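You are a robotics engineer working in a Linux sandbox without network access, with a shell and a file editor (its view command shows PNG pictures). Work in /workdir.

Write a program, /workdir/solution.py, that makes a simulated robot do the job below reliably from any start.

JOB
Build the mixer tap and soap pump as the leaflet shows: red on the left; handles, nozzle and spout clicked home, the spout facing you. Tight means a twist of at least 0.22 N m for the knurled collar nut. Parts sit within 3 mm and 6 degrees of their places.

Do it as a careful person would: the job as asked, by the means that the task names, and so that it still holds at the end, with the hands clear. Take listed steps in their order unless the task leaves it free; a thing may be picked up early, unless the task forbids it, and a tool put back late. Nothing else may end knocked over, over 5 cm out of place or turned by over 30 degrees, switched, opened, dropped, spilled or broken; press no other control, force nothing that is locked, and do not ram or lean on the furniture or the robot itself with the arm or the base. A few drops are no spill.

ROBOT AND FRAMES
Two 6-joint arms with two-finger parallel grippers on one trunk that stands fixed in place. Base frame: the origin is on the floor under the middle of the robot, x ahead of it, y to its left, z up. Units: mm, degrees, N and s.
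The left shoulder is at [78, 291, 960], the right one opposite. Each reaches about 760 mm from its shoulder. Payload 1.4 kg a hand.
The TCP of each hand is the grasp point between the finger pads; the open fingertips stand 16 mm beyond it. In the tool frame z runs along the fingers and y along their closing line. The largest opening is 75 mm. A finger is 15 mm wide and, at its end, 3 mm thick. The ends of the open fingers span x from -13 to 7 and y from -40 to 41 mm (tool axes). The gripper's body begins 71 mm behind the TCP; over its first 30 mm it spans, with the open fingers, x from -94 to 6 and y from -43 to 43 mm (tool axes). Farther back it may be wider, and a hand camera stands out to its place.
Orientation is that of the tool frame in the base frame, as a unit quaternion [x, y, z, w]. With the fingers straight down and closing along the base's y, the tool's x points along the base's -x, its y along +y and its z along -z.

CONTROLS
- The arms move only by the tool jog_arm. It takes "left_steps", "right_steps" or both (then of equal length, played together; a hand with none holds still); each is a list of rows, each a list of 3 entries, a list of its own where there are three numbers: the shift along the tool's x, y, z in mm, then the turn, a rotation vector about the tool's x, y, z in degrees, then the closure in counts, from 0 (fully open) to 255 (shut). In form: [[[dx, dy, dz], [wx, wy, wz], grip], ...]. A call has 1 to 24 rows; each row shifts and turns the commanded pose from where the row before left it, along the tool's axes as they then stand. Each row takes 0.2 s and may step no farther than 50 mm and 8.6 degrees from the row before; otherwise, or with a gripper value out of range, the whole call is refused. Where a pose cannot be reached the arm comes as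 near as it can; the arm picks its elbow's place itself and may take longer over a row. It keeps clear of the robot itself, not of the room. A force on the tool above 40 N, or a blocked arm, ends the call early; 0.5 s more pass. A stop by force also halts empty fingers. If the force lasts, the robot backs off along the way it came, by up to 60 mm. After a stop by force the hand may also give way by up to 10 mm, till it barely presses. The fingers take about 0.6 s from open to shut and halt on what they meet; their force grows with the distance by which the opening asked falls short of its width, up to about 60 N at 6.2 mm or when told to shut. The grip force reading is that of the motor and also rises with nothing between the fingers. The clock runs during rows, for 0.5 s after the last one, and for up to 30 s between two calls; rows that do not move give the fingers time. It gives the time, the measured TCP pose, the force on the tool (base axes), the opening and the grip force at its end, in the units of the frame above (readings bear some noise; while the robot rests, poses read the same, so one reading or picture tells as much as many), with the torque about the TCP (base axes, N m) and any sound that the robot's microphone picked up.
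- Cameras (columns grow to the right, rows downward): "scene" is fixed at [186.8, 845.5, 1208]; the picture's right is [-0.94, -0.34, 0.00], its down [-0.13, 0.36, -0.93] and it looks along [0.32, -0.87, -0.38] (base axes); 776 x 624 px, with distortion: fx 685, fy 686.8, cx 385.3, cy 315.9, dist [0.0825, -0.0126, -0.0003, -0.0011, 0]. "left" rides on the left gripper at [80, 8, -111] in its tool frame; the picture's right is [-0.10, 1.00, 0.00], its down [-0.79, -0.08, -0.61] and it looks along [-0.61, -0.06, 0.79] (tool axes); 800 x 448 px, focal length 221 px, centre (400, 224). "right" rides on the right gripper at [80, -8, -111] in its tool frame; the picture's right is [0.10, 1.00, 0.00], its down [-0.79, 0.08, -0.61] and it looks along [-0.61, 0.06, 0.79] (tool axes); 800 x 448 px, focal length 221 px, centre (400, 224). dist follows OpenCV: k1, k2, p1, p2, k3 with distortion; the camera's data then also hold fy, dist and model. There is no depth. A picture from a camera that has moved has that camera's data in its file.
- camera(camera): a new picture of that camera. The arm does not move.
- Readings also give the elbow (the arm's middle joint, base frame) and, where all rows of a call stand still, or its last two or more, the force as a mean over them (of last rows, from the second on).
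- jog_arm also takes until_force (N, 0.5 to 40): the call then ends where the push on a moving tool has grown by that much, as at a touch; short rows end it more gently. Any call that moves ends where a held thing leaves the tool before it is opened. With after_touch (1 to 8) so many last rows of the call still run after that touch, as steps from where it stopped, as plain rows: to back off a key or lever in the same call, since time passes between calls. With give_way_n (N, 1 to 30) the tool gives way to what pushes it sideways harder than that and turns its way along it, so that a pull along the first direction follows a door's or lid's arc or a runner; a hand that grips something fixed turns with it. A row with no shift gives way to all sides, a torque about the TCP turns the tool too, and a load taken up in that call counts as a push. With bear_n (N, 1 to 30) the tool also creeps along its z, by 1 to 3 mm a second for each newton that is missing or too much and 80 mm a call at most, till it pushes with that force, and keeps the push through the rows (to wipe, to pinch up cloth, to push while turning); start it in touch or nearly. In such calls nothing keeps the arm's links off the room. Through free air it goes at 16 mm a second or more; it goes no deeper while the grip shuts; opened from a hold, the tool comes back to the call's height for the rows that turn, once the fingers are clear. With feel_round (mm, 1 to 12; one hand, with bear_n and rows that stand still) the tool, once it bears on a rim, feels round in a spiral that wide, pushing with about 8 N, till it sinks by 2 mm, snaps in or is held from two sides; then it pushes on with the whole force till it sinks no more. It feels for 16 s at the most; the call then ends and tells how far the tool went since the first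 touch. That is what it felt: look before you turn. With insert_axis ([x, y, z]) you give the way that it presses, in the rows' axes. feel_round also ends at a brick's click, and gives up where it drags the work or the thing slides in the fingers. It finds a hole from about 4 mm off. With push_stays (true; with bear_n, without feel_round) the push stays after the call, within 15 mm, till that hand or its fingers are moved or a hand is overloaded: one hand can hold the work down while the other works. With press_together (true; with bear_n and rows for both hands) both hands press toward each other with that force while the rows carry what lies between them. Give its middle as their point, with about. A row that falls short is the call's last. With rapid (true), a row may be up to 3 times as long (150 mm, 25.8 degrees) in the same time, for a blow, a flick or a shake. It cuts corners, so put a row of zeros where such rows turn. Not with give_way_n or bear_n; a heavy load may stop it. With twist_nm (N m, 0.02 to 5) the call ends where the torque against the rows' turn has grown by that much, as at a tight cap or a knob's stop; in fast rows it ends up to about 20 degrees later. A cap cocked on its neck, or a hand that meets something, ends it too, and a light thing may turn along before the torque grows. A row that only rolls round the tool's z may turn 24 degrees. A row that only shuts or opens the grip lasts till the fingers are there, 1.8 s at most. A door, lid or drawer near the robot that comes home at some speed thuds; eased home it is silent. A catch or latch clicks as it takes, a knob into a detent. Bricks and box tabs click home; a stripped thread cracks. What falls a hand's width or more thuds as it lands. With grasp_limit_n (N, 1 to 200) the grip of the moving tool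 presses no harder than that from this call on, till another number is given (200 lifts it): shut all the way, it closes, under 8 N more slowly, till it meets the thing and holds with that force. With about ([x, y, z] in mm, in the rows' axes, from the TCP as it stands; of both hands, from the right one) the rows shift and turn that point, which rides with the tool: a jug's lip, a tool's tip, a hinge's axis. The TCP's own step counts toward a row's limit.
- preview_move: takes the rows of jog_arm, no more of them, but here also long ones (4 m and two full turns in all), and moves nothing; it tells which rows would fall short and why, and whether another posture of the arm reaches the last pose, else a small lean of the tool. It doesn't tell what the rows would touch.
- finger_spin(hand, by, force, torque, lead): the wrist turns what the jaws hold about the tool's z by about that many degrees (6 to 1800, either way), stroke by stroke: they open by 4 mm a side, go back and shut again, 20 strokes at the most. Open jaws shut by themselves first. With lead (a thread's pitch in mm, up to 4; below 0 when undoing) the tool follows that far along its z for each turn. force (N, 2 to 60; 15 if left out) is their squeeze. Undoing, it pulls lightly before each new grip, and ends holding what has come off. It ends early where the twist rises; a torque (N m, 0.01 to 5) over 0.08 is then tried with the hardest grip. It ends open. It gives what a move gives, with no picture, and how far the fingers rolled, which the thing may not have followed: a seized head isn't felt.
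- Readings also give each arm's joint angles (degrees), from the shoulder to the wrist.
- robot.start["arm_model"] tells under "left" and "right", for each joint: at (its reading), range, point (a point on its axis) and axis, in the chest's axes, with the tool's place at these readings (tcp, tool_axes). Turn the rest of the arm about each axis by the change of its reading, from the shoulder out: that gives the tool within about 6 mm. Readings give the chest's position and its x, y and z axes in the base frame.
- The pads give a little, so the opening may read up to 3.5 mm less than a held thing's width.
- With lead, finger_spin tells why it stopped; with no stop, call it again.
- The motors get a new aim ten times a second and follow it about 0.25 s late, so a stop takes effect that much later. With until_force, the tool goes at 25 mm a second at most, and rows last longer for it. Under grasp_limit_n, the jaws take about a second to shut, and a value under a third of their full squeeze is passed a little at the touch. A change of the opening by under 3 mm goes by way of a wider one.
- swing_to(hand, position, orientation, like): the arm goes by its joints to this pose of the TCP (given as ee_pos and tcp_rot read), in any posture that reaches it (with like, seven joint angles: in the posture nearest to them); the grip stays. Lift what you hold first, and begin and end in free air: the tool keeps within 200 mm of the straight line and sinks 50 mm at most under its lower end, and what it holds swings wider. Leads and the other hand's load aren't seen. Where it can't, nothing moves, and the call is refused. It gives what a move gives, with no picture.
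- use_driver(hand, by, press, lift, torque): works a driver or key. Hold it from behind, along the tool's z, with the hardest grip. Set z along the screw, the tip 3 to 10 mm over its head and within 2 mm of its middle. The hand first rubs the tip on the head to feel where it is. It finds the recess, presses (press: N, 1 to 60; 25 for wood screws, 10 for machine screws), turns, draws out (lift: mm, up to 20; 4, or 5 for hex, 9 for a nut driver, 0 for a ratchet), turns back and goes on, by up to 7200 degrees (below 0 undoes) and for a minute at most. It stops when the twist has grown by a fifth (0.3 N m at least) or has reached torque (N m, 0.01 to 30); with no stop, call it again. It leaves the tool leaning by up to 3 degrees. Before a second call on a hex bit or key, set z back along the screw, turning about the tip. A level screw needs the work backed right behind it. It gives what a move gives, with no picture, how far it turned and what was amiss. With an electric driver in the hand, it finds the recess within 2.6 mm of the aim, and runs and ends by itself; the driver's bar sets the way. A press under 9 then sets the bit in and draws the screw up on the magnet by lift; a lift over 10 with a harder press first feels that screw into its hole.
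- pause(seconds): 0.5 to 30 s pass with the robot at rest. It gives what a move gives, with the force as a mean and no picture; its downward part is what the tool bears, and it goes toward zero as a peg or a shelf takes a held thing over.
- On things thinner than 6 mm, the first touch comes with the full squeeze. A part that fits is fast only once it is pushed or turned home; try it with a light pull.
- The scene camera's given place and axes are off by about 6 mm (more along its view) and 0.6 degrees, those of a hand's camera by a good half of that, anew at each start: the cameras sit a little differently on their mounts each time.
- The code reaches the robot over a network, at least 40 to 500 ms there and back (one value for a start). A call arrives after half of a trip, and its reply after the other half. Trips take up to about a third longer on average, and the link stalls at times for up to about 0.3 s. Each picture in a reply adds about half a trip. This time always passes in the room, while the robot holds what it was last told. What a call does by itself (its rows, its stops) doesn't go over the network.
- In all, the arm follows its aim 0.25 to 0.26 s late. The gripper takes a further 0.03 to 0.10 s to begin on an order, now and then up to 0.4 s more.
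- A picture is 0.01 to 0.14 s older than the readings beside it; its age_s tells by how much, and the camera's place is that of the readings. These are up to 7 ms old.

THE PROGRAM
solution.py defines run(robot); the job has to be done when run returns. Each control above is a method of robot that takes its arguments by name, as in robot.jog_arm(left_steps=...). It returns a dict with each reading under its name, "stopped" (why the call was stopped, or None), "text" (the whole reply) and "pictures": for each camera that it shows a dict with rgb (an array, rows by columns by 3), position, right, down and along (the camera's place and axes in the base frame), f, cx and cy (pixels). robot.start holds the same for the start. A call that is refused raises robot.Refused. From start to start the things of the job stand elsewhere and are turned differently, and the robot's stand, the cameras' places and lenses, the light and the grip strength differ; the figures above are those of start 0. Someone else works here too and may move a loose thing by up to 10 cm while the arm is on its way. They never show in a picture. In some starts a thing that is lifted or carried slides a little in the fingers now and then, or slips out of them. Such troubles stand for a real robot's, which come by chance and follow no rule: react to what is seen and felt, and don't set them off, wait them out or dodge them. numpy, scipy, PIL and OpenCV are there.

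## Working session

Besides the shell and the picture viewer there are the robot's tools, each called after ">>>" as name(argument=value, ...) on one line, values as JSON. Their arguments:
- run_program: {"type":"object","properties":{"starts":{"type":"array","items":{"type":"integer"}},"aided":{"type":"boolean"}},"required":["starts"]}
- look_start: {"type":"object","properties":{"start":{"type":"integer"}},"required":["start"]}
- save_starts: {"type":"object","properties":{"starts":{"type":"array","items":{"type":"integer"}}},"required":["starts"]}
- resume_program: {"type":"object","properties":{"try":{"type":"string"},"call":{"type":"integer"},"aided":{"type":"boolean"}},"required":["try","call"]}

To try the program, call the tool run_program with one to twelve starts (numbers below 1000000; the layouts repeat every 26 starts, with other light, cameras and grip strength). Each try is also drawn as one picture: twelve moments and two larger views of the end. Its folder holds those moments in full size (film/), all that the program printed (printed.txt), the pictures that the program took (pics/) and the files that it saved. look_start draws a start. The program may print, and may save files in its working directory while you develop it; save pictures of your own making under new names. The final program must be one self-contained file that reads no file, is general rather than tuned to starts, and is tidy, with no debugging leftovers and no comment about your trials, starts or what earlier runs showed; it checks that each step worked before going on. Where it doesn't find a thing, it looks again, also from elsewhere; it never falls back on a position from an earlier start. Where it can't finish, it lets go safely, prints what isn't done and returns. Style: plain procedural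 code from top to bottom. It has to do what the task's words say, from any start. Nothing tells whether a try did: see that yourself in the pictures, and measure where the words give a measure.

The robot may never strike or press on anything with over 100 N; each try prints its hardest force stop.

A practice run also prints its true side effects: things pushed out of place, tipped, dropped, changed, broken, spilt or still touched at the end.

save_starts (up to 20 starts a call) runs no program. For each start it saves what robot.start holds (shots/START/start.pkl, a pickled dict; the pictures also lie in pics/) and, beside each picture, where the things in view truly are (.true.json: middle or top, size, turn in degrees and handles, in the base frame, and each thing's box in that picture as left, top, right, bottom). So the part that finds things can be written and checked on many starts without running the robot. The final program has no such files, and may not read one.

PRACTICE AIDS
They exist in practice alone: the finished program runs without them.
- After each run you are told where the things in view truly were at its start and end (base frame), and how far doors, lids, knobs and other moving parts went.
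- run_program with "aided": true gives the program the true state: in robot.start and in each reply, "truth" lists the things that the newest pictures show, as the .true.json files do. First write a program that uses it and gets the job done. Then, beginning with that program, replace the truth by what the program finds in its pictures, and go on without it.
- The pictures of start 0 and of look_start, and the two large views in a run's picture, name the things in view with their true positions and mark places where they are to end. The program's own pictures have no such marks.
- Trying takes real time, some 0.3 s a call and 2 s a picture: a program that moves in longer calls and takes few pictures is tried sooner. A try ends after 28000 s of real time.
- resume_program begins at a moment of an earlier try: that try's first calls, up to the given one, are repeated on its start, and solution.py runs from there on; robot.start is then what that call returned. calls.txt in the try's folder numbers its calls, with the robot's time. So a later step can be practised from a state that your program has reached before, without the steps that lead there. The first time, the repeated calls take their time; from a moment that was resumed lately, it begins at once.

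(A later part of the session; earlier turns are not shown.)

```bash
cd /workdir; R=$(ls -d runs/*/ | tail -1); echo $R; sed -n '/MARK calibrated/,$p' $R/log.txt | cut -c1-170; sed -n '35,38p' $R/calls.txt | cut -c1-150
```

```text
runs/009_start0/
MARK calibrated 36
   travel [-174.59 -290.     38.05] height -100 23.0 [241.3  39.5]
  37 r 74.9 [-174.6 -289.8   38.5] h-0 t35.0 lag [-0.2  0.2 -0.3] F [-0.21, 0.11, 0.31] M [0.0, 0.0, 0.01] w 49.1 0.1   
loc [-0.71 -1.23  0.    0.77  1.37 -1.61] 0.6065772773393177
TEST -5 0 35
  39 r 76.4 [-179.2 -292.3   16.9] h-0 t35.0 lag [-0.5 -0.4 -0.3] F [-0.33, 0.34, 0.49] M [-0.02, 0.02, -0.03] w 45.2 0.1   
  40 r 78.2 [-179.2 -292.5   -8.1] h-0 t34.9 lag [-0.4 -0.6 -0.3] F [-0.14, 0.01, 0.77] M [-0.05, 0.07, 0.0] w 45.2 0.1   
  41 r 79.4 [-179.5 -291.3   -8.3] h0 t34.9 lag [-0.5  0.1 -0.7] F [-0.58, -0.22, 0.3] M [-0.01, 0.01, -0.04] w 45.2 0.0   
loc [-0.41  0.18  0.01 -4.7  -1.07 -0.65] 0.36850575542520797
  43 r 82.2 [-176.4 -291.2   -7.3] h-0 t35.6 lag [-3.7 -0.1  0.4] F [-1.11, -0.31, 3.68] M [0.04, 0.0, 0.05] w 27.7 9.2 {'grasp_limit_n': 7}  
  44 r 83.3 [-176.4 -292.1   -7. ] h0 t35.8 lag [-3.8 -0.9  0.1] F [-0.83, -0.38, 4.84] M [-0.01, 0.04, -0.01] w 27.4 21.9 {'grasp_limit_n': 25}  
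  45 r 84.5 [-176.4 -291.2   -7.2] h-0 t36.0 lag [-3.7 -0.1  0.3] F [-1.33, -0.27, 6.72] M [0.05, 0.15, 0.02] w 26.9 58.0 {'grasp_limit_n': 200}  
  47 r 86.1 [-177.9 -292.1   -7.9] h0 t35.6 lag [-2.  -0.8  0. ] F [0.02, -0.16, 1.22] M [0.0, 0.01, 0.01] w 44.8 0.0   
  48 r 86.9 [-179.4 -292.8   15.4] h-0 t35.0 lag [ 0.6 -0.9  0.9] F [0.1, -0.2, -0.7] M [0.02, -0.02, -0.03] w 44.8 0.0   
TEST -2 1 35
  49 r 88.0 [-175.7 -291.7   17. ] h0 t35.1 lag [-0.4  0.2  0.8] F [-0.83, 0.22, -0.05] M [0.03, 0.01, 0.0] w 44.8 0.1   
  50 r 89.8 [-176.4 -292.3   -6.8] h0 t34.8 lag [-0.4 -0.4 -0.7] F [-0.41, -0.25, 0.84] M [0.0, 0.0, -0.04] w 44.8 0.1   
  51 r 91.0 [-175.7 -291.5   -7.1] h0 t35.2 lag [-1.3  0.  -0.6] F [0.0, -0.23, -0.11] M [-0.03, 0.03, 0.01] w 44.8 0.1   
loc [-0.03 -0.47 -0.    1.68 -0.83  1.68] 0.3787436455753239
  53 r 93.8 [-175.3 -291.5   -7.1] h-0 t35.6 lag [-1.6  0.  -0.4] F [-0.94, -0.4, 2.8] M [0.0, 0.06, 0.0] w 27.6 10.1 {'grasp_limit_n': 7}  
  54 r 95.0 [-175.2 -291.5   -6.8] h0 t35.4 lag [-1.9 -0.  -0.6] F [-0.51, -0.3, 0.85] M [0.04, -0.06, 0.0] w 27.1 22.2 {'grasp_limit_n': 25}  
  55 r 96.1 [-175.3 -291.8   -7.1] h-0 t35.6 lag [-1.6 -0.3 -0.4] F [-0.45, -0.02, 2.12] M [0.02, -0.04, 0.01] w 26.8 57.9 {'grasp_limit_n': 200}  
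  57 r 97.7 [-175.6 -290.9   -7.3] h-0 t35.2 lag [-1.4  0.5 -0.5] F [-0.57, -0.03, 0.42] M [-0.01, 0.01, -0.01] w 44.9 0.1   
  58 r 98.5 [-176.1 -291.2   18.9] h-0 t35.1 lag [-1.2  0.6 -1.1] F [0.0, 0.4, -2.0] M [0.01, 0.0, 0.0] w 44.9 0.0   
TEST 1 1 35
  59 r 99.6 [-173.2 -290.5   18.5] h-0 t35.1 lag [-0.9  1.3 -0.8] F [-0.95, -0.32, 0.05] M [0.04, 0.01, 0.02] w 44.9 0.1   
  60 r 101.4 [-172.9 -291.8   -6.2] h-0 t35.0 lag [-1.2  0.1 -0.9] F [-0.13, -0.02, 0.69] M [-0.01, 0.03, 0.02] w 44.9 0.0   
  61 r 102.6 [-173.2 -291.8   -8.3] h0 t34.8 lag [-1.   0.2 -0.2] F [-0.2, 0.13, 0.66] M [-0.02, -0.01, 0.02] w 44.9 0.1   
loc [ 0.05 -0.6  -0.01  2.07  1.33  1.87] 0.4145719820534904
  63 r 105.3 [-170.7 -292.1   -6.7] h0 t35.5 lag [-4.  -0.2 -0. ] F [0.28, 0.1, 0.28] M [0.0, -0.04, 0.03] w 27.4 9.2 {'grasp_limit_n': 7}  
  64 r 106.5 [-171.  -291.4   -6.8] h0 t35.4 lag [-3.7  0.5 -0.1] F [0.41, -0.18, 0.43] M [0.0, 0.02, 0.01] w 27.0 21.8 {'grasp_limit_n': 25}  
  65 r 107.7 [-171.  -291.5   -6.8] h0 t35.4 lag [-3.7  0.4 -0.1] F [-0.22, -0.23, 0.24] M [0.01, -0.01, 0.02] w 26.6 58.5 {'grasp_limit_n': 200}  
  67 r 109.2 [-171.  -291.6   -6.8] h0 t35.4 lag [-3.7  0.3 -0.1] F [0.01, -0.17, -0.05] M [-0.01, 0.01, -0.02] w 44.6 0.1   
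  68 r 110.2 [-172.7 -291.4   18. ] h-0 t35.1 lag [-1.   0.4 -0.1] F [1.9, -0.6, -1.5] M [0.01, -0.01, 0.03] w 44.6 0.0   
TEST 0 0 12
  69 r 112.2 [-171.  -291.7   17.5] h-0 t12.1 lag [-0.6  0.1 -0.6] F [-1.17, 0.15, 0.22] M [0.02, 0.01, -0.03] w 44.6 0.1   
  70 r 114.0 [-169.9 -291.9   -6.8] h-0 t11.9 lag [-1.9 -0.1 -1.1] F [-0.11, -0.22, 0.59] M [0.0, -0.01, 0.01] w 44.6 0.1   
  71 r 115.2 [-172.7 -292.1   -9.6] h-0 t11.9 lag [-0.5 -0.2 -0. ] F [0.5, -0.48, 0.42] M [-0.01, 0.02, -0.01] w 44.6 0.1   
loc [ 0.34 -0.07 -0.01  0.28 -0.09 -0.43] 0.5870285296457395
  73 r 117.9 [-173.4 -291.9   -6.8] h0 t12.0 lag [-0.3 -0.  -2.9] F [-0.48, -0.08, 4.23] M [-0.05, 0.04, 0.03] w 27.6 9.5 {'grasp_limit_n': 7} stopped in row 3 (right han
  74 r 119.1 [-173.4 -292.    -7. ] h0 t12.0 lag [ 0.  -0.1  0.2] F [0.05, 0.08, 2.29] M [-0.03, 0.04, 0.03] w 27.4 22.1 {'grasp_limit_n': 25}  
  75 r 120.3 [-173.3 -292.    -6.8] h0 t12.1 lag [-0.1 -0.1  0. ] F [-0.22, -0.06, 0.98] M [-0.03, 0.0, 0.0] w 26.9 58.3 {'grasp_limit_n': 200}  
  77 r 121.8 [-172.8 -290.8   -7.1] h0 t12.1 lag [-0.6  1.1  0.5] F [-0.12, 0.3, 0.64] M [0.04, 0.01, 0.0] w 44.8 0.0   
  78 r 122.6 [-172.1 -290.8   15.4] h0 t12.0 lag [0.8 1.2 1.2] F [0.5, 0.0, -1.0] M [0.04, -0.06, 0.01] w 44.8 0.0   
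PRESS
   travel [ -25. -140.   20.] height 100 1.5 [13.4  1.4]
  79 r 126.6 [ -25.8 -140.    19.5] h16 t35.1 lag [0.9 0.3 0.1] F [-0.43, -0.13, 0.2] M [0.02, 0.02, -0.01] w 0.1 42.2   
  81 r 128.1 [ -25.9 -140.1   17.9] h16 t35.1 lag [-0.3  0.1 -2. ] F [-2.16, -0.71, 5.63] M [0.0, 0.04, 0.0] w 0.1 42.1   
  82 r 129.5 [ -26.2 -139.9   17. ] h16 t35.0 lag [-1.9  0.2 -4.8] F [-5.81, -2.08, 13.1] M [-0.01, 0.07, -0.01] w 0.1 42.2   
  83 r 130.9 [ -26.  -140.2   15.9] h16 t34.9 lag [-3.5 -0.2 -7.2] F [-10.09, -3.61, 19.23] M [0.04, 0.09, -0.01] w 0.1 42.4   
  85 r 133.2 [ -25.5 -140.2   48. ] h16 t34.9 lag [1.5 0.1 1.4] F [0.16, -0.07, -0.66] M [0.01, 0.0, 0.04] w 0.1 42.2   
   travel [ -25. -140.   20.] height 260 1.5 [29.3 -4.6]
  86 r 139.1 [ -24.6 -140.3   19.7] h70 t34.8 lag [ 0.3 -0.5  0.1] F [0.1, -0.3, 0.3] M [-0.02, -0.04, 0.05] w 0.1 41.7   
  87 r 139.8 [ -24.6 -140.3   19.7] h70 t34.8 lag [ 0.3 -0.5  0.1] F [-0.06, -0.09, 0.25] M [-0.01, -0.02, 0.0] w 0.1 42.3   
  89 r 141.4 [ -25.1 -140.3   18.1] h70 t34.8 lag [-0.9 -0.  -1.9] F [-0.54, -1.4, 6.35] M [-0.02, -0.02, -0.01] w 0.1 41.9   
  90 r 142.8 [ -25.7 -139.6   17.3] h70 t35.3 lag [-3.   0.7 -4.3] F [-2.27, -3.36, 13.18] M [-0.05, 0.07, 0.02] w 0.1 42.2   
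  91 r 144.2 [ -25.9 -139.7   16.3] h70 t35.5 lag [-4.6  0.8 -6.9] F [-3.42, -4.26, 15.78] M [-0.07, 0.03, 0.04] w 0.1 42.3   
  93 r 146.5 [ -26.  -139.5   47. ] h70 t35.1 lag [1.5 1.2 2.6] F [0.53, -0.06, -0.57] M [0.08, 0.03, 0.02] w 0.1 41.7   
35 66.8 s camera
36 72.2 s jog_arm
37 74.9 s jog_arm
38 75.0 s camera
```

```bash
cd /workdir/dev; ls -la . src; cat build.py; cat src/a_geometry.py src/b_shapes.py src/b_tparts.py
```

```text
.:
total 196
drwxr-xr-x 3 agent agent  4096 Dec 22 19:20 .
drwxr-xr-x 7 agent agent  4096 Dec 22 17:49 ..
-rw-r--r-- 1 agent agent  3323 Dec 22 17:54 base0.py
-rw-r--r-- 1 agent agent   572 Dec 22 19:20 build.py
-rw-r--r-- 1 agent agent   503 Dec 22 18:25 c1.py
-rw-r--r-- 1 agent agent  5678 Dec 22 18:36 dims.py
-rw-r--r-- 1 agent agent  6110 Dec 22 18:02 ef.py
-rw-r--r-- 1 agent agent  1157 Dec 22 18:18 f1.py
-rw-r--r-- 1 agent agent  5057 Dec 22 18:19 f2.py
-rw-r--r-- 1 agent agent  1160 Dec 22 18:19 f3.py
-rw-r--r-- 1 agent agent  1776 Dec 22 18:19 fing.pkl
-rw-r--r-- 1 agent agent   902 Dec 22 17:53 geo.py
-rw-r--r-- 1 agent agent  1366 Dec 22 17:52 kin.py
-rw-r--r-- 1 agent agent   915 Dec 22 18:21 l1.py
-rw-r--r-- 1 agent agent 39098 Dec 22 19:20 lib.py
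-rw-r--r-- 1 agent agent   789 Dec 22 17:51 mont.py
-rw-r--r-- 1 agent agent   223 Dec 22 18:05 par.pkl
-rw-r--r-- 1 agent agent   597 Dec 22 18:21 r1.py
-rw-r--r-- 1 agent agent   993 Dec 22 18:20 s1.py
drwxr-xr-x 2 agent agent  4096 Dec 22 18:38 src
-rw-r--r-- 1 agent agent   849 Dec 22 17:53 t1.py
-rw-r--r-- 1 agent agent  1203 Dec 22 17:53 t2.py
-rw-r--r-- 1 agent agent  1079 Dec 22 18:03 t3.py
-rw-r--r-- 1 agent agent  1226 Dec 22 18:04 t4.py
-rw-r--r-- 1 agent agent   463 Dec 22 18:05 t5.py
-rw-r--r-- 1 agent agent  2035 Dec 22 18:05 t6.py
-rw-r--r-- 1 agent agent   431 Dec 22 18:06 t7.py
-rw-r--r-- 1 agent agent  1596 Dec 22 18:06 t8.py
-rw-r--r-- 1 agent agent   438 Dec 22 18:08 t9.py
-rw-r--r-- 1 agent agent   459 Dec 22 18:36 v1.py
-rw-r--r-- 1 agent agent   530 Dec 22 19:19 v2.py
-rw-r--r-- 1 agent agent  1349 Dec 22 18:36 vw.py
-rw-r--r-- 1 agent agent  2123 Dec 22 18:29 x1.py
-rw-r--r-- 1 agent agent  2812 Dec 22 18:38 x2.py
-rw-r--r-- 1 agent agent  1449 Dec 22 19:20 x3.py
-rw-r--r-- 1 agent agent  2448 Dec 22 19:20 xlib.py
-rw-r--r-- 1 agent agent   842 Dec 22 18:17 zoom.py

src:
total 60
drwxr-xr-x 2 agent agent 4096 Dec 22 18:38 .
drwxr-xr-x 3 agent agent 4096 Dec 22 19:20 ..
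-rw-r--r-- 1 agent agent 4425 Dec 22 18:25 a_geometry.py
-rw-r--r-- 1 agent agent 8172 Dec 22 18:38 b_shapes.py
-rw-r--r-- 1 agent agent 2342 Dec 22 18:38 b_tparts.py
-rw-r--r-- 1 agent agent 7052 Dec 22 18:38 c_vision.py
-rw-r--r-- 1 agent agent 2568 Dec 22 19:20 d_motion.py
-rw-r--r-- 1 agent agent 1954 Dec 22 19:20 dbg.py
-rw-r--r-- 1 agent agent 6442 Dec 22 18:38 e_calibrate.py
-rw-r--r-- 1 agent agent 2643 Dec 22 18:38 f_plan.py
-rw-r--r-- 1 agent agent 3500 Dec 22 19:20 g_handle.py
import sys,glob,re
# build.py [main.py] [final]
args=sys.argv[1:]; final='final' in args; args=[a for a in args if a!='final']
files=sorted(glob.glob('/workdir/dev/src/[a-y]_*.py'))
lib=''.join(open(f).read() for f in files)
dbg=open('/workdir/dev/src/dbg.py').read()
open('/workdir/dev/lib.py','w').write(lib+dbg)
if args:
    src=lib+('' if final else dbg)+''.join(open(a).read() for a in args)
    if final: src=''.join(l for l in src.splitlines(True) if not l.rstrip().endswith('#D'))
    compile(src,'solution.py','exec'); open('/workdir/solution.py','w').write(src)
"""Builds the mixer tap and the soap pump.

All places are in the tap's frame: the origin is on the deck under the spout socket, x points away
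from the robot, y to the left and z up. Units are mm, degrees and N. Poses are 4 x 4 matrices.
"""
import cv2
import numpy as np
from scipy.optimize import least_squares
from scipy.spatial.transform import Rotation
import pickle, time, os  #D
np.set_printoptions(precision=2, suppress=True, linewidth=220)  #D


class Unfinished(Exception):
    """A step could not be done."""


# ---------------------------------------------------------------- poses

X, Y, Z = np.eye(3)
DOWN = np.diag([-1.0, 1.0, -1.0])


def unit(v):
    return v / np.maximum(np.linalg.norm(v, axis=-1, keepdims=True), 1e-9)


def turn(vector):
    return Rotation.from_rotvec(vector, degrees=True).as_matrix()


def turn_of(T):
    return Rotation.from_matrix(T[:3, :3]).as_rotvec(degrees=True)


def pose(place=(0, 0, 0), axes=np.eye(3)):
    T = np.eye(4)
    T[:3, :3], T[:3, 3] = axes, place
    return T


def inv(T):
    return pose(-T[:3, 3] @ T[:3, :3], T[:3, :3].T)


def apply(T, points):
    return np.asarray(points, float) @ T[:3, :3].T + T[:3, 3]


def nudge(six):
    """The pose of three turns and three shifts."""
    return pose(six[3:6], turn(six[:3]))


def gap(A, B):
    """The three turns and three shifts that lead from A to B, in A's axes."""
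    D = inv(A) @ B
    return np.r_[turn_of(D), D[:3, 3]]


def shifted(T, by):
    return pose(by) @ T


def swung(T, point, angle):
    """T turned about the upright line through a point."""
    return pose(point, turn(Z * angle)) @ pose(-np.asarray(point, float)) @ T


def aim(heading, tilt):
    """Tool axes with a level closing line and the fingers tilted from straight down toward a heading."""
    return turn(Z * heading) @ turn(-Y * tilt) @ DOWN


def heading_of(v):
    return np.degrees(np.arctan2(v[1], v[0]))


def wrap(angle, period=360):
    return (angle + period / 2) % period - period / 2


def grid(*axes):
    return np.stack(np.meshgrid(*axes, indexing='ij'), -1).reshape(-1, len(axes)).astype(float)


# ---------------------------------------------------------------- the arms' geometry

SIDE = {'left': 1, 'right': -1}
OTHER = {'left': 'right', 'right': 'left'}
UPPER_ARM, FOREARM, WRIST, TOOL = 264.0, np.array([245.0, 0, 60]), 74.0, np.array([44.0, 0, 166.3])
STATE = {}


def forward(joints):
    """The tool's pose, seen from the arm's foot, for yaw, three pitches, side bend and roll."""
    A = turn(Z * joints[0])
    place = A @ [20, 0, 0]
    for pitch, link in ((joints[1], Z * UPPER_ARM), (joints[2] - 90, FOREARM), (joints[3] - 90, -Z * WRIST)):
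        A = A @ turn(Y * pitch)
        place = place + A @ link
    A = A @ turn(X * joints[4]) @ turn(Z * joints[5])
    return pose(place - A @ TOOL, A @ DOWN)


def inverse(T):
    """The joint angles for a tool pose seen from the arm's foot; the elbow is straight if it is too far."""
    wrist = apply(T, TOOL * [-1, 0, -1])
    yaw = heading_of(wrist)
    back = turn(-Z * yaw)
    pitch, bend, roll = Rotation.from_matrix(back @ T[:3, :3] @ DOWN).as_euler('YXZ', degrees=True)
    x, _, z = back @ wrist + turn(Y * pitch) @ (Z * WRIST) - [20, 0, 0]
    a, b = UPPER_ARM, np.linalg.norm(FOREARM)
    elbow = np.arccos(np.clip((x * x + z * z - a * a - b * b) / (2 * a * b), -1, 1))
    shoulder = np.degrees(np.arctan2(x, z) - np.arctan2(b * np.sin(elbow), a + b * np.cos(elbow)))
    elbow = np.degrees(elbow + np.arctan2(FOREARM[2], FOREARM[0]))
    return np.array([yaw, shoulder, elbow, pitch - shoulder - elbow + 180, bend, roll])


def true_pose(hand, joints, errors=None):
    """Where the tool really is in the tap's frame at these joint readings."""
    arm = STATE[hand]
    errors = arm['errors'] if errors is None else errors
    return arm['foot'] @ nudge(errors[6:12]) @ forward(joints + errors[:6]) @ nudge(errors[12:])


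def joints_for(hand, T):
    arm = STATE[hand]
    errors = arm['errors']
    return inverse(inv(arm['foot'] @ nudge(errors[6:12])) @ T @ inv(nudge(errors[12:]))) - errors[:6]


def reachable(hand, T, elbow=30):
    q = joints_for(hand, T)
    return q[2] - max(0, -STATE[hand]['errors'][2]) > elbow and abs(q[3]) < 85 and abs(q[4]) < 80 and abs(q[5]) < 113


def outward(hand, place):
    """The heading from the arm's foot to a place."""
    return heading_of(np.asarray(place)[:2] - STATE[hand]['foot'][:2, 3])


# ---------------------------------------------------------------- shapes
# A shape holds cones (end, radius, end, radius), rims (middle, axis, radius), straight edges (end, end)
# and boxes (lowest corner, highest corner). Boxes are used in the tap's frame only.

def shape(cones=(), rims=(), edges=(), boxes=()):
    kinds = zip(('cones', 'rims', 'edges', 'boxes'), (cones, rims, edges, boxes), (8, 7, 6, 6))
    return {name: np.array(rows, float).reshape(-1, width) for name, rows, width in kinds}


def joined(*shapes):
    return {name: np.vstack([s[name] for s in (shape(),) + shapes]) for name in shape()}


def placed(s, T):
    cones, rims, edges = s['cones'], s['rims'], s['edges']
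    return shape(np.c_[apply(T, cones[:, :3]), cones[:, 3], apply(T, cones[:, 4:7]), cones[:, 7]],
                 np.c_[apply(T, rims[:, :3]), rims[:, 3:6] @ T[:3, :3].T, rims[:, 6]],
                 np.c_[apply(T, edges[:, :3]), apply(T, edges[:, 3:])], s['boxes'])


def turned(profile, rims=()):
    """A round shape about z from the (radius, z) corners of its outline and those of its visible rims."""
    cones = [[0, 0, z0, r0, 0, 0, z1, r1] for (r0, z0), (r1, z1) in zip(profile, profile[1:]) if z1 > z0]
    return shape(cones, [[0, 0, z, 0, 0, 1, r] for r, z in rims])


def block(low, high):
    corners = grid(*zip(low, high))
    edges = [np.r_[a, b] for i, a in enumerate(corners) for b in corners[:i] if np.sum(a != b) == 1]
    return shape(edges=edges, boxes=[np.r_[low, high]])


def outline(s, eye, spacing):
    """Points on the edges and silhouettes of a shape as seen from eye, and the directions they run in."""
    a, ra, b, rb = s['cones'][:, :3], s['cones'][:, 3:4], s['cones'][:, 4:7], s['cones'][:, 7:]
    axis = unit(b - a)
    along = np.sum((eye - a) * axis, 1, keepdims=True)
    toward = eye - a - along * axis
    slope = (rb - ra) / np.linalg.norm(b - a, axis=1, keepdims=True)
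    cosine = (ra + slope * along) / np.maximum(np.linalg.norm(toward, axis=1, keepdims=True), 1e-6)
    seen = np.abs(cosine[:, 0]) < 1
    sideways = np.cross(axis, unit(toward)) * np.sqrt(np.maximum(1 - cosine ** 2, 0))
    edges = [s['edges']]
    for out in (unit(toward) * cosine + sideways, unit(toward) * cosine - sideways):
        edges.append(np.c_[a + ra * out, b + rb * out][seen])
    edges = np.vstack(edges)
    run = edges[:, 3:] - edges[:, :3]
    i, part = spread_over(np.linalg.norm(run, axis=1) / spacing)
    points, directions = edges[i, :3] + part * run[i], unit(run[i])
    i, part = spread_over(2 * np.pi * s['rims'][:, 6] / spacing)
    rims = s['rims'][i]
    u = unit(np.cross(rims[:, 3:6], [0.6, 0.7, 0.3]))
    v = np.cross(rims[:, 3:6], u)
    cos, sin = np.cos(2 * np.pi * part), np.sin(2 * np.pi * part)
    return (np.vstack([points, rims[:, :3] + rims[:, 6:] * (cos * u + sin * v)]),
            np.vstack([directions, cos * v - sin * u]))


def spread_over(amounts):
    """For so many samples per item: each sample's item and its fraction of the way along it."""
    counts = np.maximum(np.round(amounts), 1).astype(int)
    item = np.repeat(np.arange(len(counts)), counts)
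    rank = np.arange(len(item)) - (np.cumsum(counts) - counts)[item]
    return item, ((rank + 0.5) / counts[item])[:, None]


def hidden(points, eye, s, skin=0.35):
    """Which points the shape hides from eye."""
    rays = eye - points
    rays[np.abs(rays) < 1e-9] = 1e-9
    covered = np.zeros(len(points), bool)
    for box in s['boxes']:
        u, v = (box[:3] + skin - points) / rays, (box[3:] - skin - points) / rays
        covered |= np.minimum(np.maximum(u, v).min(1), 1) > np.maximum(np.minimum(u, v).max(1), 0)
    for cone in s['cones']:
        length = np.linalg.norm(cone[4:7] - cone[:3])
        axis, slope = (cone[4:7] - cone[:3]) / length, (cone[7] - cone[3]) / length
        start = points - cone[:3]
        height, climb = start @ axis, rays @ axis + 1e-9
        trim = min(skin, length / 3)
        u, v = (trim - height) / climb, (length - trim - height) / climb
        first, last = np.maximum(np.minimum(u, v), 0), np.minimum(np.maximum(u, v), 1)
        radius, growth = cone[3] - skin + slope * height, slope * climb
        qa = np.sum(rays * rays, 1) - climb ** 2 - growth ** 2
        qb = np.sum(start * rays, 1) - height * climb - radius * growth
        qc = np.sum(start * start, 1) - height ** 2 - radius ** 2
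        t = np.array([first, last, np.clip(-qb / np.maximum(qa, 1e-9), first, last)])
        covered |= (last > first) & ((qa * t * t + 2 * qb * t + qc).min(0) < 0)
    return covered


def distances(points, s):
    """How far each point is from the shape; below 0 inside it."""
    nearest = np.full(len(points), 1e4)
    for box in s['boxes']:
        out = np.maximum(box[:3] - points, points - box[3:])
        nearest = np.minimum(nearest, np.linalg.norm(np.maximum(out, 0), axis=1) + np.minimum(out.max(1), 0))
    for cone in s['cones']:
        length = np.linalg.norm(cone[4:7] - cone[:3])
        start = points - cone[:3]
        height = start @ (cone[4:7] - cone[:3]) / length
        radius = cone[3] + (cone[7] - cone[3]) * np.clip(height / length, 0, 1)
        side = np.sqrt(np.maximum(np.sum(start * start, 1) - height ** 2, 0)) - radius
        end = np.maximum(-height, height - length)
        nearest = np.minimum(nearest, np.hypot(np.maximum(side, 0), np.maximum(end, 0))
                             + np.minimum(np.maximum(side, end), 0))
    return nearest


TABLE = -65.0
VALVE = turned([(28.1, 0), (28.1, 1.5), (24.5, 1.5), (24.5, 50), (16.2, 50), (16.2, 61.4)],
               [(28.1, 1), (24.5, 50), (16.2, 61.4), (12.2, 61.4)])
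TAP = joined(block((-60, -215, -25), (60, 125, 0)), placed(VALVE, pose((0, 75, 0))), placed(VALVE, pose((0, -75, 0))),
             turned([(21, 10), (21, 62.2)], [(21, 62.2), (13.55, 62.2)]),
             shape(rims=[[0, -170, 0, 0, 0, 1, 12.1]], boxes=[[-11, -75, 14, 11, 75, 36]]))

# The left hand's visible finger edges in the tool's frame, when shut: finger, least opening, two ends.
FINGER_EDGES = np.array([
    [-1, 0, 6.3, -2.2, 15.2, 7.1, -6.6, -12.7], [-1, 0, 7.1, -6.6, -12.7, 6.4, -24.6, -53.4],
    [-1, 0, 6.4, -24.6, -53.4, 4.5, -25.8, -60.1], [-1, 0, 4.5, -25.8, -60.1, 5.0, -4.9, -60.5],
    [-1, 10, 5.6, 0.7, 15.7, 5.5, -3.7, -53.6], [-1, 15, -6.8, 0.3, 15.5, -44.0, -1.9, -23.9],
    [-1, 60, 4.5, -25.8, -60.1, -45.6, -23.6, -61.2], [-1, 60, 5.0, -4.9, -60.5, -16.0, -5.4, -60.1],
    [-1, 0, 6.3, -2.2, 15.2, 5.6, 0.7, 15.7], [1, 0, 6.3, 2.3, 15.2, 5.6, -0.7, 15.7],
    [1, 0, 6.3, 2.3, 15.2, 7.2, 6.7, -12.6], [1, 0, 7.2, 6.7, -12.6, 5.0, 22.1, -44.7],
    [1, 50, 4.6, 23.9, -49.5, 3.3, 24.8, -67.8], [1, 60, 3.3, 24.8, -67.8, -38.3, 25.2, -67.4],
    [1, 15, -6.8, -0.3, 15.5, -45.5, 1.6, -27.8], [1, 50, 5.9, -31.0, -62.3, 6.1, -13.7, -62.5],
    [1, 50, 2.8, -35.4, -66.7, 4.9, -35.0, -72.0]])
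# Cuts through a finger from its tip to its root: z, far x, thickness.
FINGER_CUTS = np.array([[16, -7, 2.5], [9, -13, 3.5], [2, -20, 4.6], [-5, -26, 5.7], [-13, -34, 7], [-24, -44, 12],
                        [-35, -55, 17.5], [-47, -67, 23], [-60, -80, 26], [-72, -92, 26]])


def finger_shape(hand, width):
    rows = FINGER_EDGES[FINGER_EDGES[:, 1] <= width]
    ends = rows[:, 2:] + rows[:, :1] * width / 2 * np.r_[Y, Y]
    return shape(edges=ends * np.tile([1, SIDE[hand], 1], 2))


def finger_points(side, width, cuts=FINGER_CUTS):
    return np.array([[x, side * (width / 2 + y), z] for z, far, thick in cuts
                     for x in np.linspace(7, far, 4) for y in (0, thick)])


def hand_balls(hand, width):
    """The fingers, gripper body, wrist and camera as balls in the tool's frame: middles and radii."""
    fingers = np.vstack([finger_points(1, width), finger_points(-1, width)])
    body = grid(np.linspace(-84, -4, 5), np.linspace(-35, 35, 4), [-72, -92])
    wrist = np.array([[-44, 0, -125], [-44, 0, -165], [-60, 0, -215]])
    camera = np.array([[88, 9 * SIDE[hand], -121], [55, 6 * SIDE[hand], -124], [20, 3 * SIDE[hand], -126]])
    radii = np.r_[np.zeros(len(fingers)), np.full(len(body), 11), 36, 45, 55, 23, 10, 10]
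    return np.vstack([fingers, body, wrist, camera]), radii


# ---------------------------------------------------------------- the parts

def rod(points, radii):
    return shape([np.r_[a, ra, b, rb] for a, ra, b, rb in zip(points, radii, points[1:], radii[1:])])


CARTRIDGE = turned([(11.9, 0), (11.9, 23), (7.2, 23), (7.2, 38), (4.2, 38), (4.2, 51)],
                   [(11.9, 0), (11.9, 4), (11.9, 23), (7.2, 23), (7.2, 30), (7.2, 35.5), (7.2, 37.7), (4.0, 51)])
NUT = turned([(21.2, 0), (21.2, 13.3), (20.3, 14.2)], [(21.2, 0.3), (21.2, 13.3), (20.3, 14.2), (7.8, 14.2)])
SHROUD = turned([(24.4, 0), (24.4, 18.1), (17.3, 23.5), (8, 25.2)], [(24.4, 0), (24.4, 18.1), (17.3, 23.5), (8, 25.2)])
RING = turned([(21.1, 0), (21.1, 11.2), (19.7, 13.1)], [(21.1, 0), (21.1, 11.2), (19.7, 13.1), (10.6, 13.1)])
BUSH = turned([(12.2, 0), (12.2, 26), (17, 26), (17, 35)], [(12.2, 0.7), (17, 26), (17, 35), (11.1, 35)])
SPOKE = rod([[x, 0, 16.8] for x in (11.8, 24.1, 27, 30.8, 32.7)], [4.7, 3.8, 6.1, 6.1, 3.3])
HANDLE = joined(turned([(11.8, 0), (11.8, 24.5), (10.4, 27.1)], [(11.8, 0), (11.8, 24.5), (10.4, 27.1), (7.7, 27.5)]),
                *[placed(SPOKE, pose(axes=turn(Z * angle))) for angle in (0, 90, 180, 270)])
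NOZZLE = joined(turned([(12.5, 0), (12.5, 21.7), (10.7, 24.1)], [(12.5, 0), (12.5, 21.7), (10.7, 24.1)]),
                rod([[12.5, 0, 18.4], [47, 0, 18.4], [53, 0, 12.6]], [3, 3, 3]))
FLANGE = turned([(11, 0), (11, 22.8), (19.9, 22.8), (19.9, 29.4), (14.5, 29.4), (14.5, 44)],
                [(19.9, 22.8), (19.9, 29.4), (14.5, 31.6), (14.5, 44), (9.8, 44)])
PUMP = turned([(8, 0), (8, 52.6), (12.6, 52.6), (12.6, 63.4), (6.4, 63.4), (6.4, 67.9), (4.2, 67.9), (4.2, 79)],
              [(12.6, 52.6), (12.6, 63.4), (6.4, 64.5), (6.4, 67.9), (4.2, 79)])

# For each kind of part: its shape, the width at which it is gripped and the height of the fingers' lowest corner.
KINDS = {
    'cartridge': dict(shape=CARTRIDGE, width=14.4, corner=26.5),
    'nut': dict(shape=NUT, width=42.4, corner=3),
    'shroud': dict(shape=SHROUD, width=48.8, corner=5),
    'ring': dict(shape=RING, width=42.2, corner=3),
    'bush': dict(shape=BUSH, width=34, corner=27.5),
    'handle': dict(shape=HANDLE, width=65.4, corner=7),
    'nozzle': dict(shape=NOZZLE, width=25, corner=7),
    'flange': dict(shape=FLANGE, width=29, corner=33.5),
    'pump': dict(shape=PUMP, width=25.2, corner=55),
}
```

```bash
cd /workdir/dev; cat src/c_vision.py src/d_motion.py
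```

```text
# ---------------------------------------------------------------- pictures

FOCAL, MIDDLE, SIZE = 221.1, np.array([399.5, 223.5]), np.array([800, 448])


def camera_pose(picture):
    u, _, v = np.linalg.svd(np.array([picture['right'], picture['down'], picture['along']], float).T)
    return pose(picture['position'], u @ v)


def project(camera, points):
    q = (points - camera[:3, 3]) @ camera[:3, :3]
    return q[..., :2] / np.maximum(q[..., 2:], 1) * FOCAL + MIDDLE


def pixel(image, uv):
    k = np.clip(np.round(uv), 0, SIZE - 1).astype(int)
    return image[k[..., 1], k[..., 0]]


def silhouette(camera, *clouds):
    """A mask of the clouds' convex outlines and of the picture's border."""
    mask = np.ones(SIZE[::-1], np.uint8)
    mask[2:-2, 2:-2] = 0
    for cloud in clouds:
        cv2.fillConvexPoly(mask, cv2.convexHull(np.round(project(camera, cloud)).astype(np.int32)), 1)
    return cv2.dilate(mask, np.ones((5, 5))) > 0


def make_view(hand, picture, width):
    """A hand camera's picture with the camera's pose and with masks of the gripper's body and the whole hand."""
    arm = STATE[hand]
    joints = inverse(inv(arm['stand']) @ camera_pose(picture) @ inv(arm['given_mount']))
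    rgb = cv2.GaussianBlur(np.asarray(picture['rgb'], np.float32), (0, 0), 0.6)
    red, green, blue = rgb.transpose(2, 0, 1)
    body = np.vstack([grid([-94, 7], [-46, 46], [-61, -101]), grid([-12], [-34, 34], [-130])])
    fingers = [finger_points(side, width, cuts) for side in (1, -1) for cuts in (FINGER_CUTS[:5], FINGER_CUTS[4:])]
    return dict(hand=hand, joints=joints, width=width, rgb=rgb, camera=true_pose(hand, joints) @ arm['mount'],
                tones=np.dstack([(red + green + blue) / 3, 2 * (red - green), 1.5 * (blue - green)]),
                body=silhouette(arm['mount'], body), mask=silhouette(arm['mount'], body, *fingers))


def edge_maps(view, blur):
    """For eight directions, how clearly an edge runs across that direction at each pixel."""
    if ('maps', blur) not in view:
        smooth = cv2.GaussianBlur(view['tones'], (0, 0), 0.8)
        gx, gy = cv2.Sobel(smooth, -1, 1, 0) / 8, cv2.Sobel(smooth, -1, 0, 1) / 8
        xx, yy, xy = np.sum(gx * gx, 2), np.sum(gy * gy, 2), np.sum(gx * gy, 2)
        c, s = [cv2.GaussianBlur(m / (xx + yy + 9) * ~view['mask'], (0, 0), blur) for m in (xx - yy, 2 * xy)]
        view['maps', blur] = np.dstack([c * np.cos(a) + s * np.sin(a) for a in np.arange(8) * np.pi / 4])
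    return view['maps', blur]


def edge_samples(view, s, cover, spacing):
    """The points of a shape's outline that a view shows, with their pixels and the edges' normals there."""
    eye = view['camera'][:3, 3]
    points, directions = outline(s, eye, spacing)
    uv = project(view['camera'], points)
    run = project(view['camera'], points + 0.5 * directions) - uv
    keep = ~pixel(view['mask'], uv) & ((points - eye) @ view['camera'][:3, 2] > 20)
    keep[keep] = ~hidden(points[keep], eye, joined(s, cover))
    return points[keep], uv[keep], unit(run[keep, ::-1] * [-1, 1])


def sweep(view, s, motions, blur, spacing=3.0, cover=shape()):
    """How well the shape's outline matches the picture after each of many rigid motions."""
    points, _, normals = edge_samples(view, s, cover, spacing)
    if len(points) < 5:
        return np.zeros(len(motions))
    way = np.round(np.arctan2(normals[:, 1], normals[:, 0]) * 8 / np.pi).astype(int) % 8
    maps, scores = edge_maps(view, blur), []
    for chunk in np.array_split(inv(view['camera']) @ motions, len(motions) // 2000 + 1):
        q = points @ chunk[:, :3, :3].transpose(0, 2, 1) + chunk[:, None, :3, 3]
        k = np.clip(np.round(q[..., :2] / np.maximum(q[..., 2:], 1) * FOCAL + MIDDLE), 0, SIZE - 1).astype(int)
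        scores.append(maps[k[..., 1], k[..., 0], way].mean(1))
    return np.concatenate(scores)


def match(view, s, cover=shape()):
    """How well the shape's outline lies on the picture's edges: about 0 by chance, 1 at best."""
    return sweep(view, s, np.eye(4)[None], 0.5, 2.0, cover)[0]


def motions_in(frame, sixes):
    """Rigid motions from rows of three turns and three shifts in a frame."""
    motions = np.tile(np.eye(4), (len(sixes), 1, 1))
    motions[:, :3, :3], motions[:, :3, 3] = turn(sixes[:, :3]), sixes[:, 3:]
    return frame @ motions @ inv(frame)


def edges_near(view, uv, normals, window):
    """Offsets and weights of the picture's edges along each normal."""
    steps = np.arange(-window - 1, window + 1.01, 0.5)
    beside = np.array([-1.2, 0, 1.2])[:, None] * normals[:, None, None, ::-1] * [-1, 1]
    at = (uv[:, None, None] + steps[:, None, None] * normals[:, None, None] + beside).astype(np.float32)
    at = at.reshape(len(uv), -1, 2)
    tones = cv2.remap(view['tones'], at[..., 0], at[..., 1], cv2.INTER_LINEAR, borderMode=cv2.BORDER_REPLICATE)
    tones = tones.reshape(len(uv), len(steps), 3, 3).mean(2)
    change = np.linalg.norm(tones[:, 2:] - tones[:, :-2], axis=2)
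    a, b, c = change[:, :-2], change[:, 1:-1], change[:, 2:]
    peak = (b > a) & (b >= c) & (b > 2.5)
    return steps[2:-2] + 0.25 * (a - c) / np.minimum(a - 2 * b + c, -1e-6) * peak, peak * b / (b + 8)


def refine(views, model, T, frame, spread, windows=(4, 2.5, 2), cover=shape(), spacing=2.0, expected=None):
    """Fits a model's pose to the edges in the views.

    The pose may leave the expected one by about spread (three turns and three shifts in frame).
    Gives the pose, the share of the outline that was found, and the fit's information matrix.
    """
    expected = T if expected is None else expected
    prior = np.diag(0.6 / np.square(np.array(spread, float)))
    for window in windows:
        found, s = [], placed(model, T)
        for view in views:
            points, uv, normals = edge_samples(view, s, cover, spacing)
            if len(points):
                q = apply(inv(view['camera']), points)
                slope = FOCAL * np.c_[normals / q[:, 2:], -np.sum(normals * q[:, :2], 1) / q[:, 2] ** 2]
                slope = slope @ view['camera'][:3, :3].T @ frame[:3, :3]
                found.append((np.c_[np.radians(np.cross(apply(inv(frame), points), slope)), slope],
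                              *edges_near(view, uv, normals, window)))
        if sum(len(f[0]) for f in found) < 12:
            return T, 0.0, prior
        jacobian, offsets, weights = [np.vstack(rows) for rows in zip(*found)]
        so_far, step = gap(np.eye(4), inv(frame) @ T @ inv(expected) @ frame), np.zeros(6)
        for sigma in np.geomspace(window / 2, max(0.6, window / 5), 8):
            misses = offsets - (jacobian @ step)[:, None]
            shares = weights * np.exp(-0.5 * (misses / sigma) ** 2)
            shares /= shares.sum(1, keepdims=True) + 0.15
            information = (jacobian * shares.sum(1, keepdims=True)).T @ jacobian + prior
            step += np.linalg.solve(information, jacobian.T @ np.sum(shares * misses, 1) - prior @ (so_far + step))
        T = frame @ nudge(step) @ inv(frame) @ T
    return T, shares.sum(1).mean(), information


# ---------------------------------------------------------------- moving and looking

def read_pose(reply, hand):
    return pose(reply[hand + '_ee_pos'], Rotation.from_quat(reply[hand + '_tcp_rot']).as_matrix())


def as_true(hand, T):
    return true_pose(hand, inverse(inv(STATE[hand]['stand']) @ T))


def tool(hand):
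    """Where the tool is now."""
    return as_true(hand, read_pose(STATE['reply'], hand))


def opening(hand):
    return STATE['reply'][hand + '_gripper_width']


def closure(width):
    return int(round(np.clip(255 * (1 - width / 75), 0, 255)))


def between(A, B, mm, degrees):
    """Poses on the straight way from A to B, at most so far apart."""
    rest = gap(A, B)
    count = int(np.ceil(max(np.linalg.norm(rest[3:]) / mm, np.linalg.norm(rest[:3]) / degrees, 1e-6)))
    return [A @ nudge(rest * (i + 1) / count) for i in range(count)]


def jog(hand, poses, grip=None, still=0, pressing=False, **options):
    """Plays one row for each pose, then some rows that stand still. Gives the last reply."""
    arm = STATE[hand]
    arm['grip'] = arm['grip'] if grip is None else grip
    rows = []
    for T in poses:
        T = arm['stand'] @ forward(joints_for(hand, T))
        for T in between(arm['command'], T, 48, 8.4):
            step = gap(arm['command'], T)
            rows.append([step[3:].tolist(), step[:3].tolist(), arm['grip']])
            arm['command'] = T
    rows += [[[0, 0, 0], [0, 0, 0], arm['grip']]] * still
    for first in range(0, len(rows), 24):
        STATE['reply'] = STATE['robot'].jog_arm(**{hand + '_steps': rows[first:first + 24]}, **options)
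        note(hand, options)  #D
        if STATE['reply']['stopped']:
            break
    reached = read_pose(STATE['reply'], hand)
    behind = gap(arm['command'], reached)
    if STATE['reply']['stopped'] or not pressing and (np.linalg.norm(behind[3:]) > 8 or np.linalg.norm(behind[:3]) > 3):
        arm['command'] = reached
    return STATE['reply']


def move(hand, *targets, mm=35, degrees=7, **options):
    """Goes in straight lines through the targets, slowing down before the last."""
    poses = [as_true(hand, STATE[hand]['command'])]
    for target in targets:
        poses += between(poses[-1], target, mm, degrees)
    if len(poses) > 2:
        poses.insert(-1, poses[-2] @ nudge(0.7 * gap(poses[-2], poses[-1])))
    return jog(hand, poses[1:], **options)


def look(hand):
    picture = STATE['robot'].camera(camera=hand)['pictures'][hand]
    view = make_view(hand, picture, opening(hand))
    keep(view, picture)  #D
    return view
```

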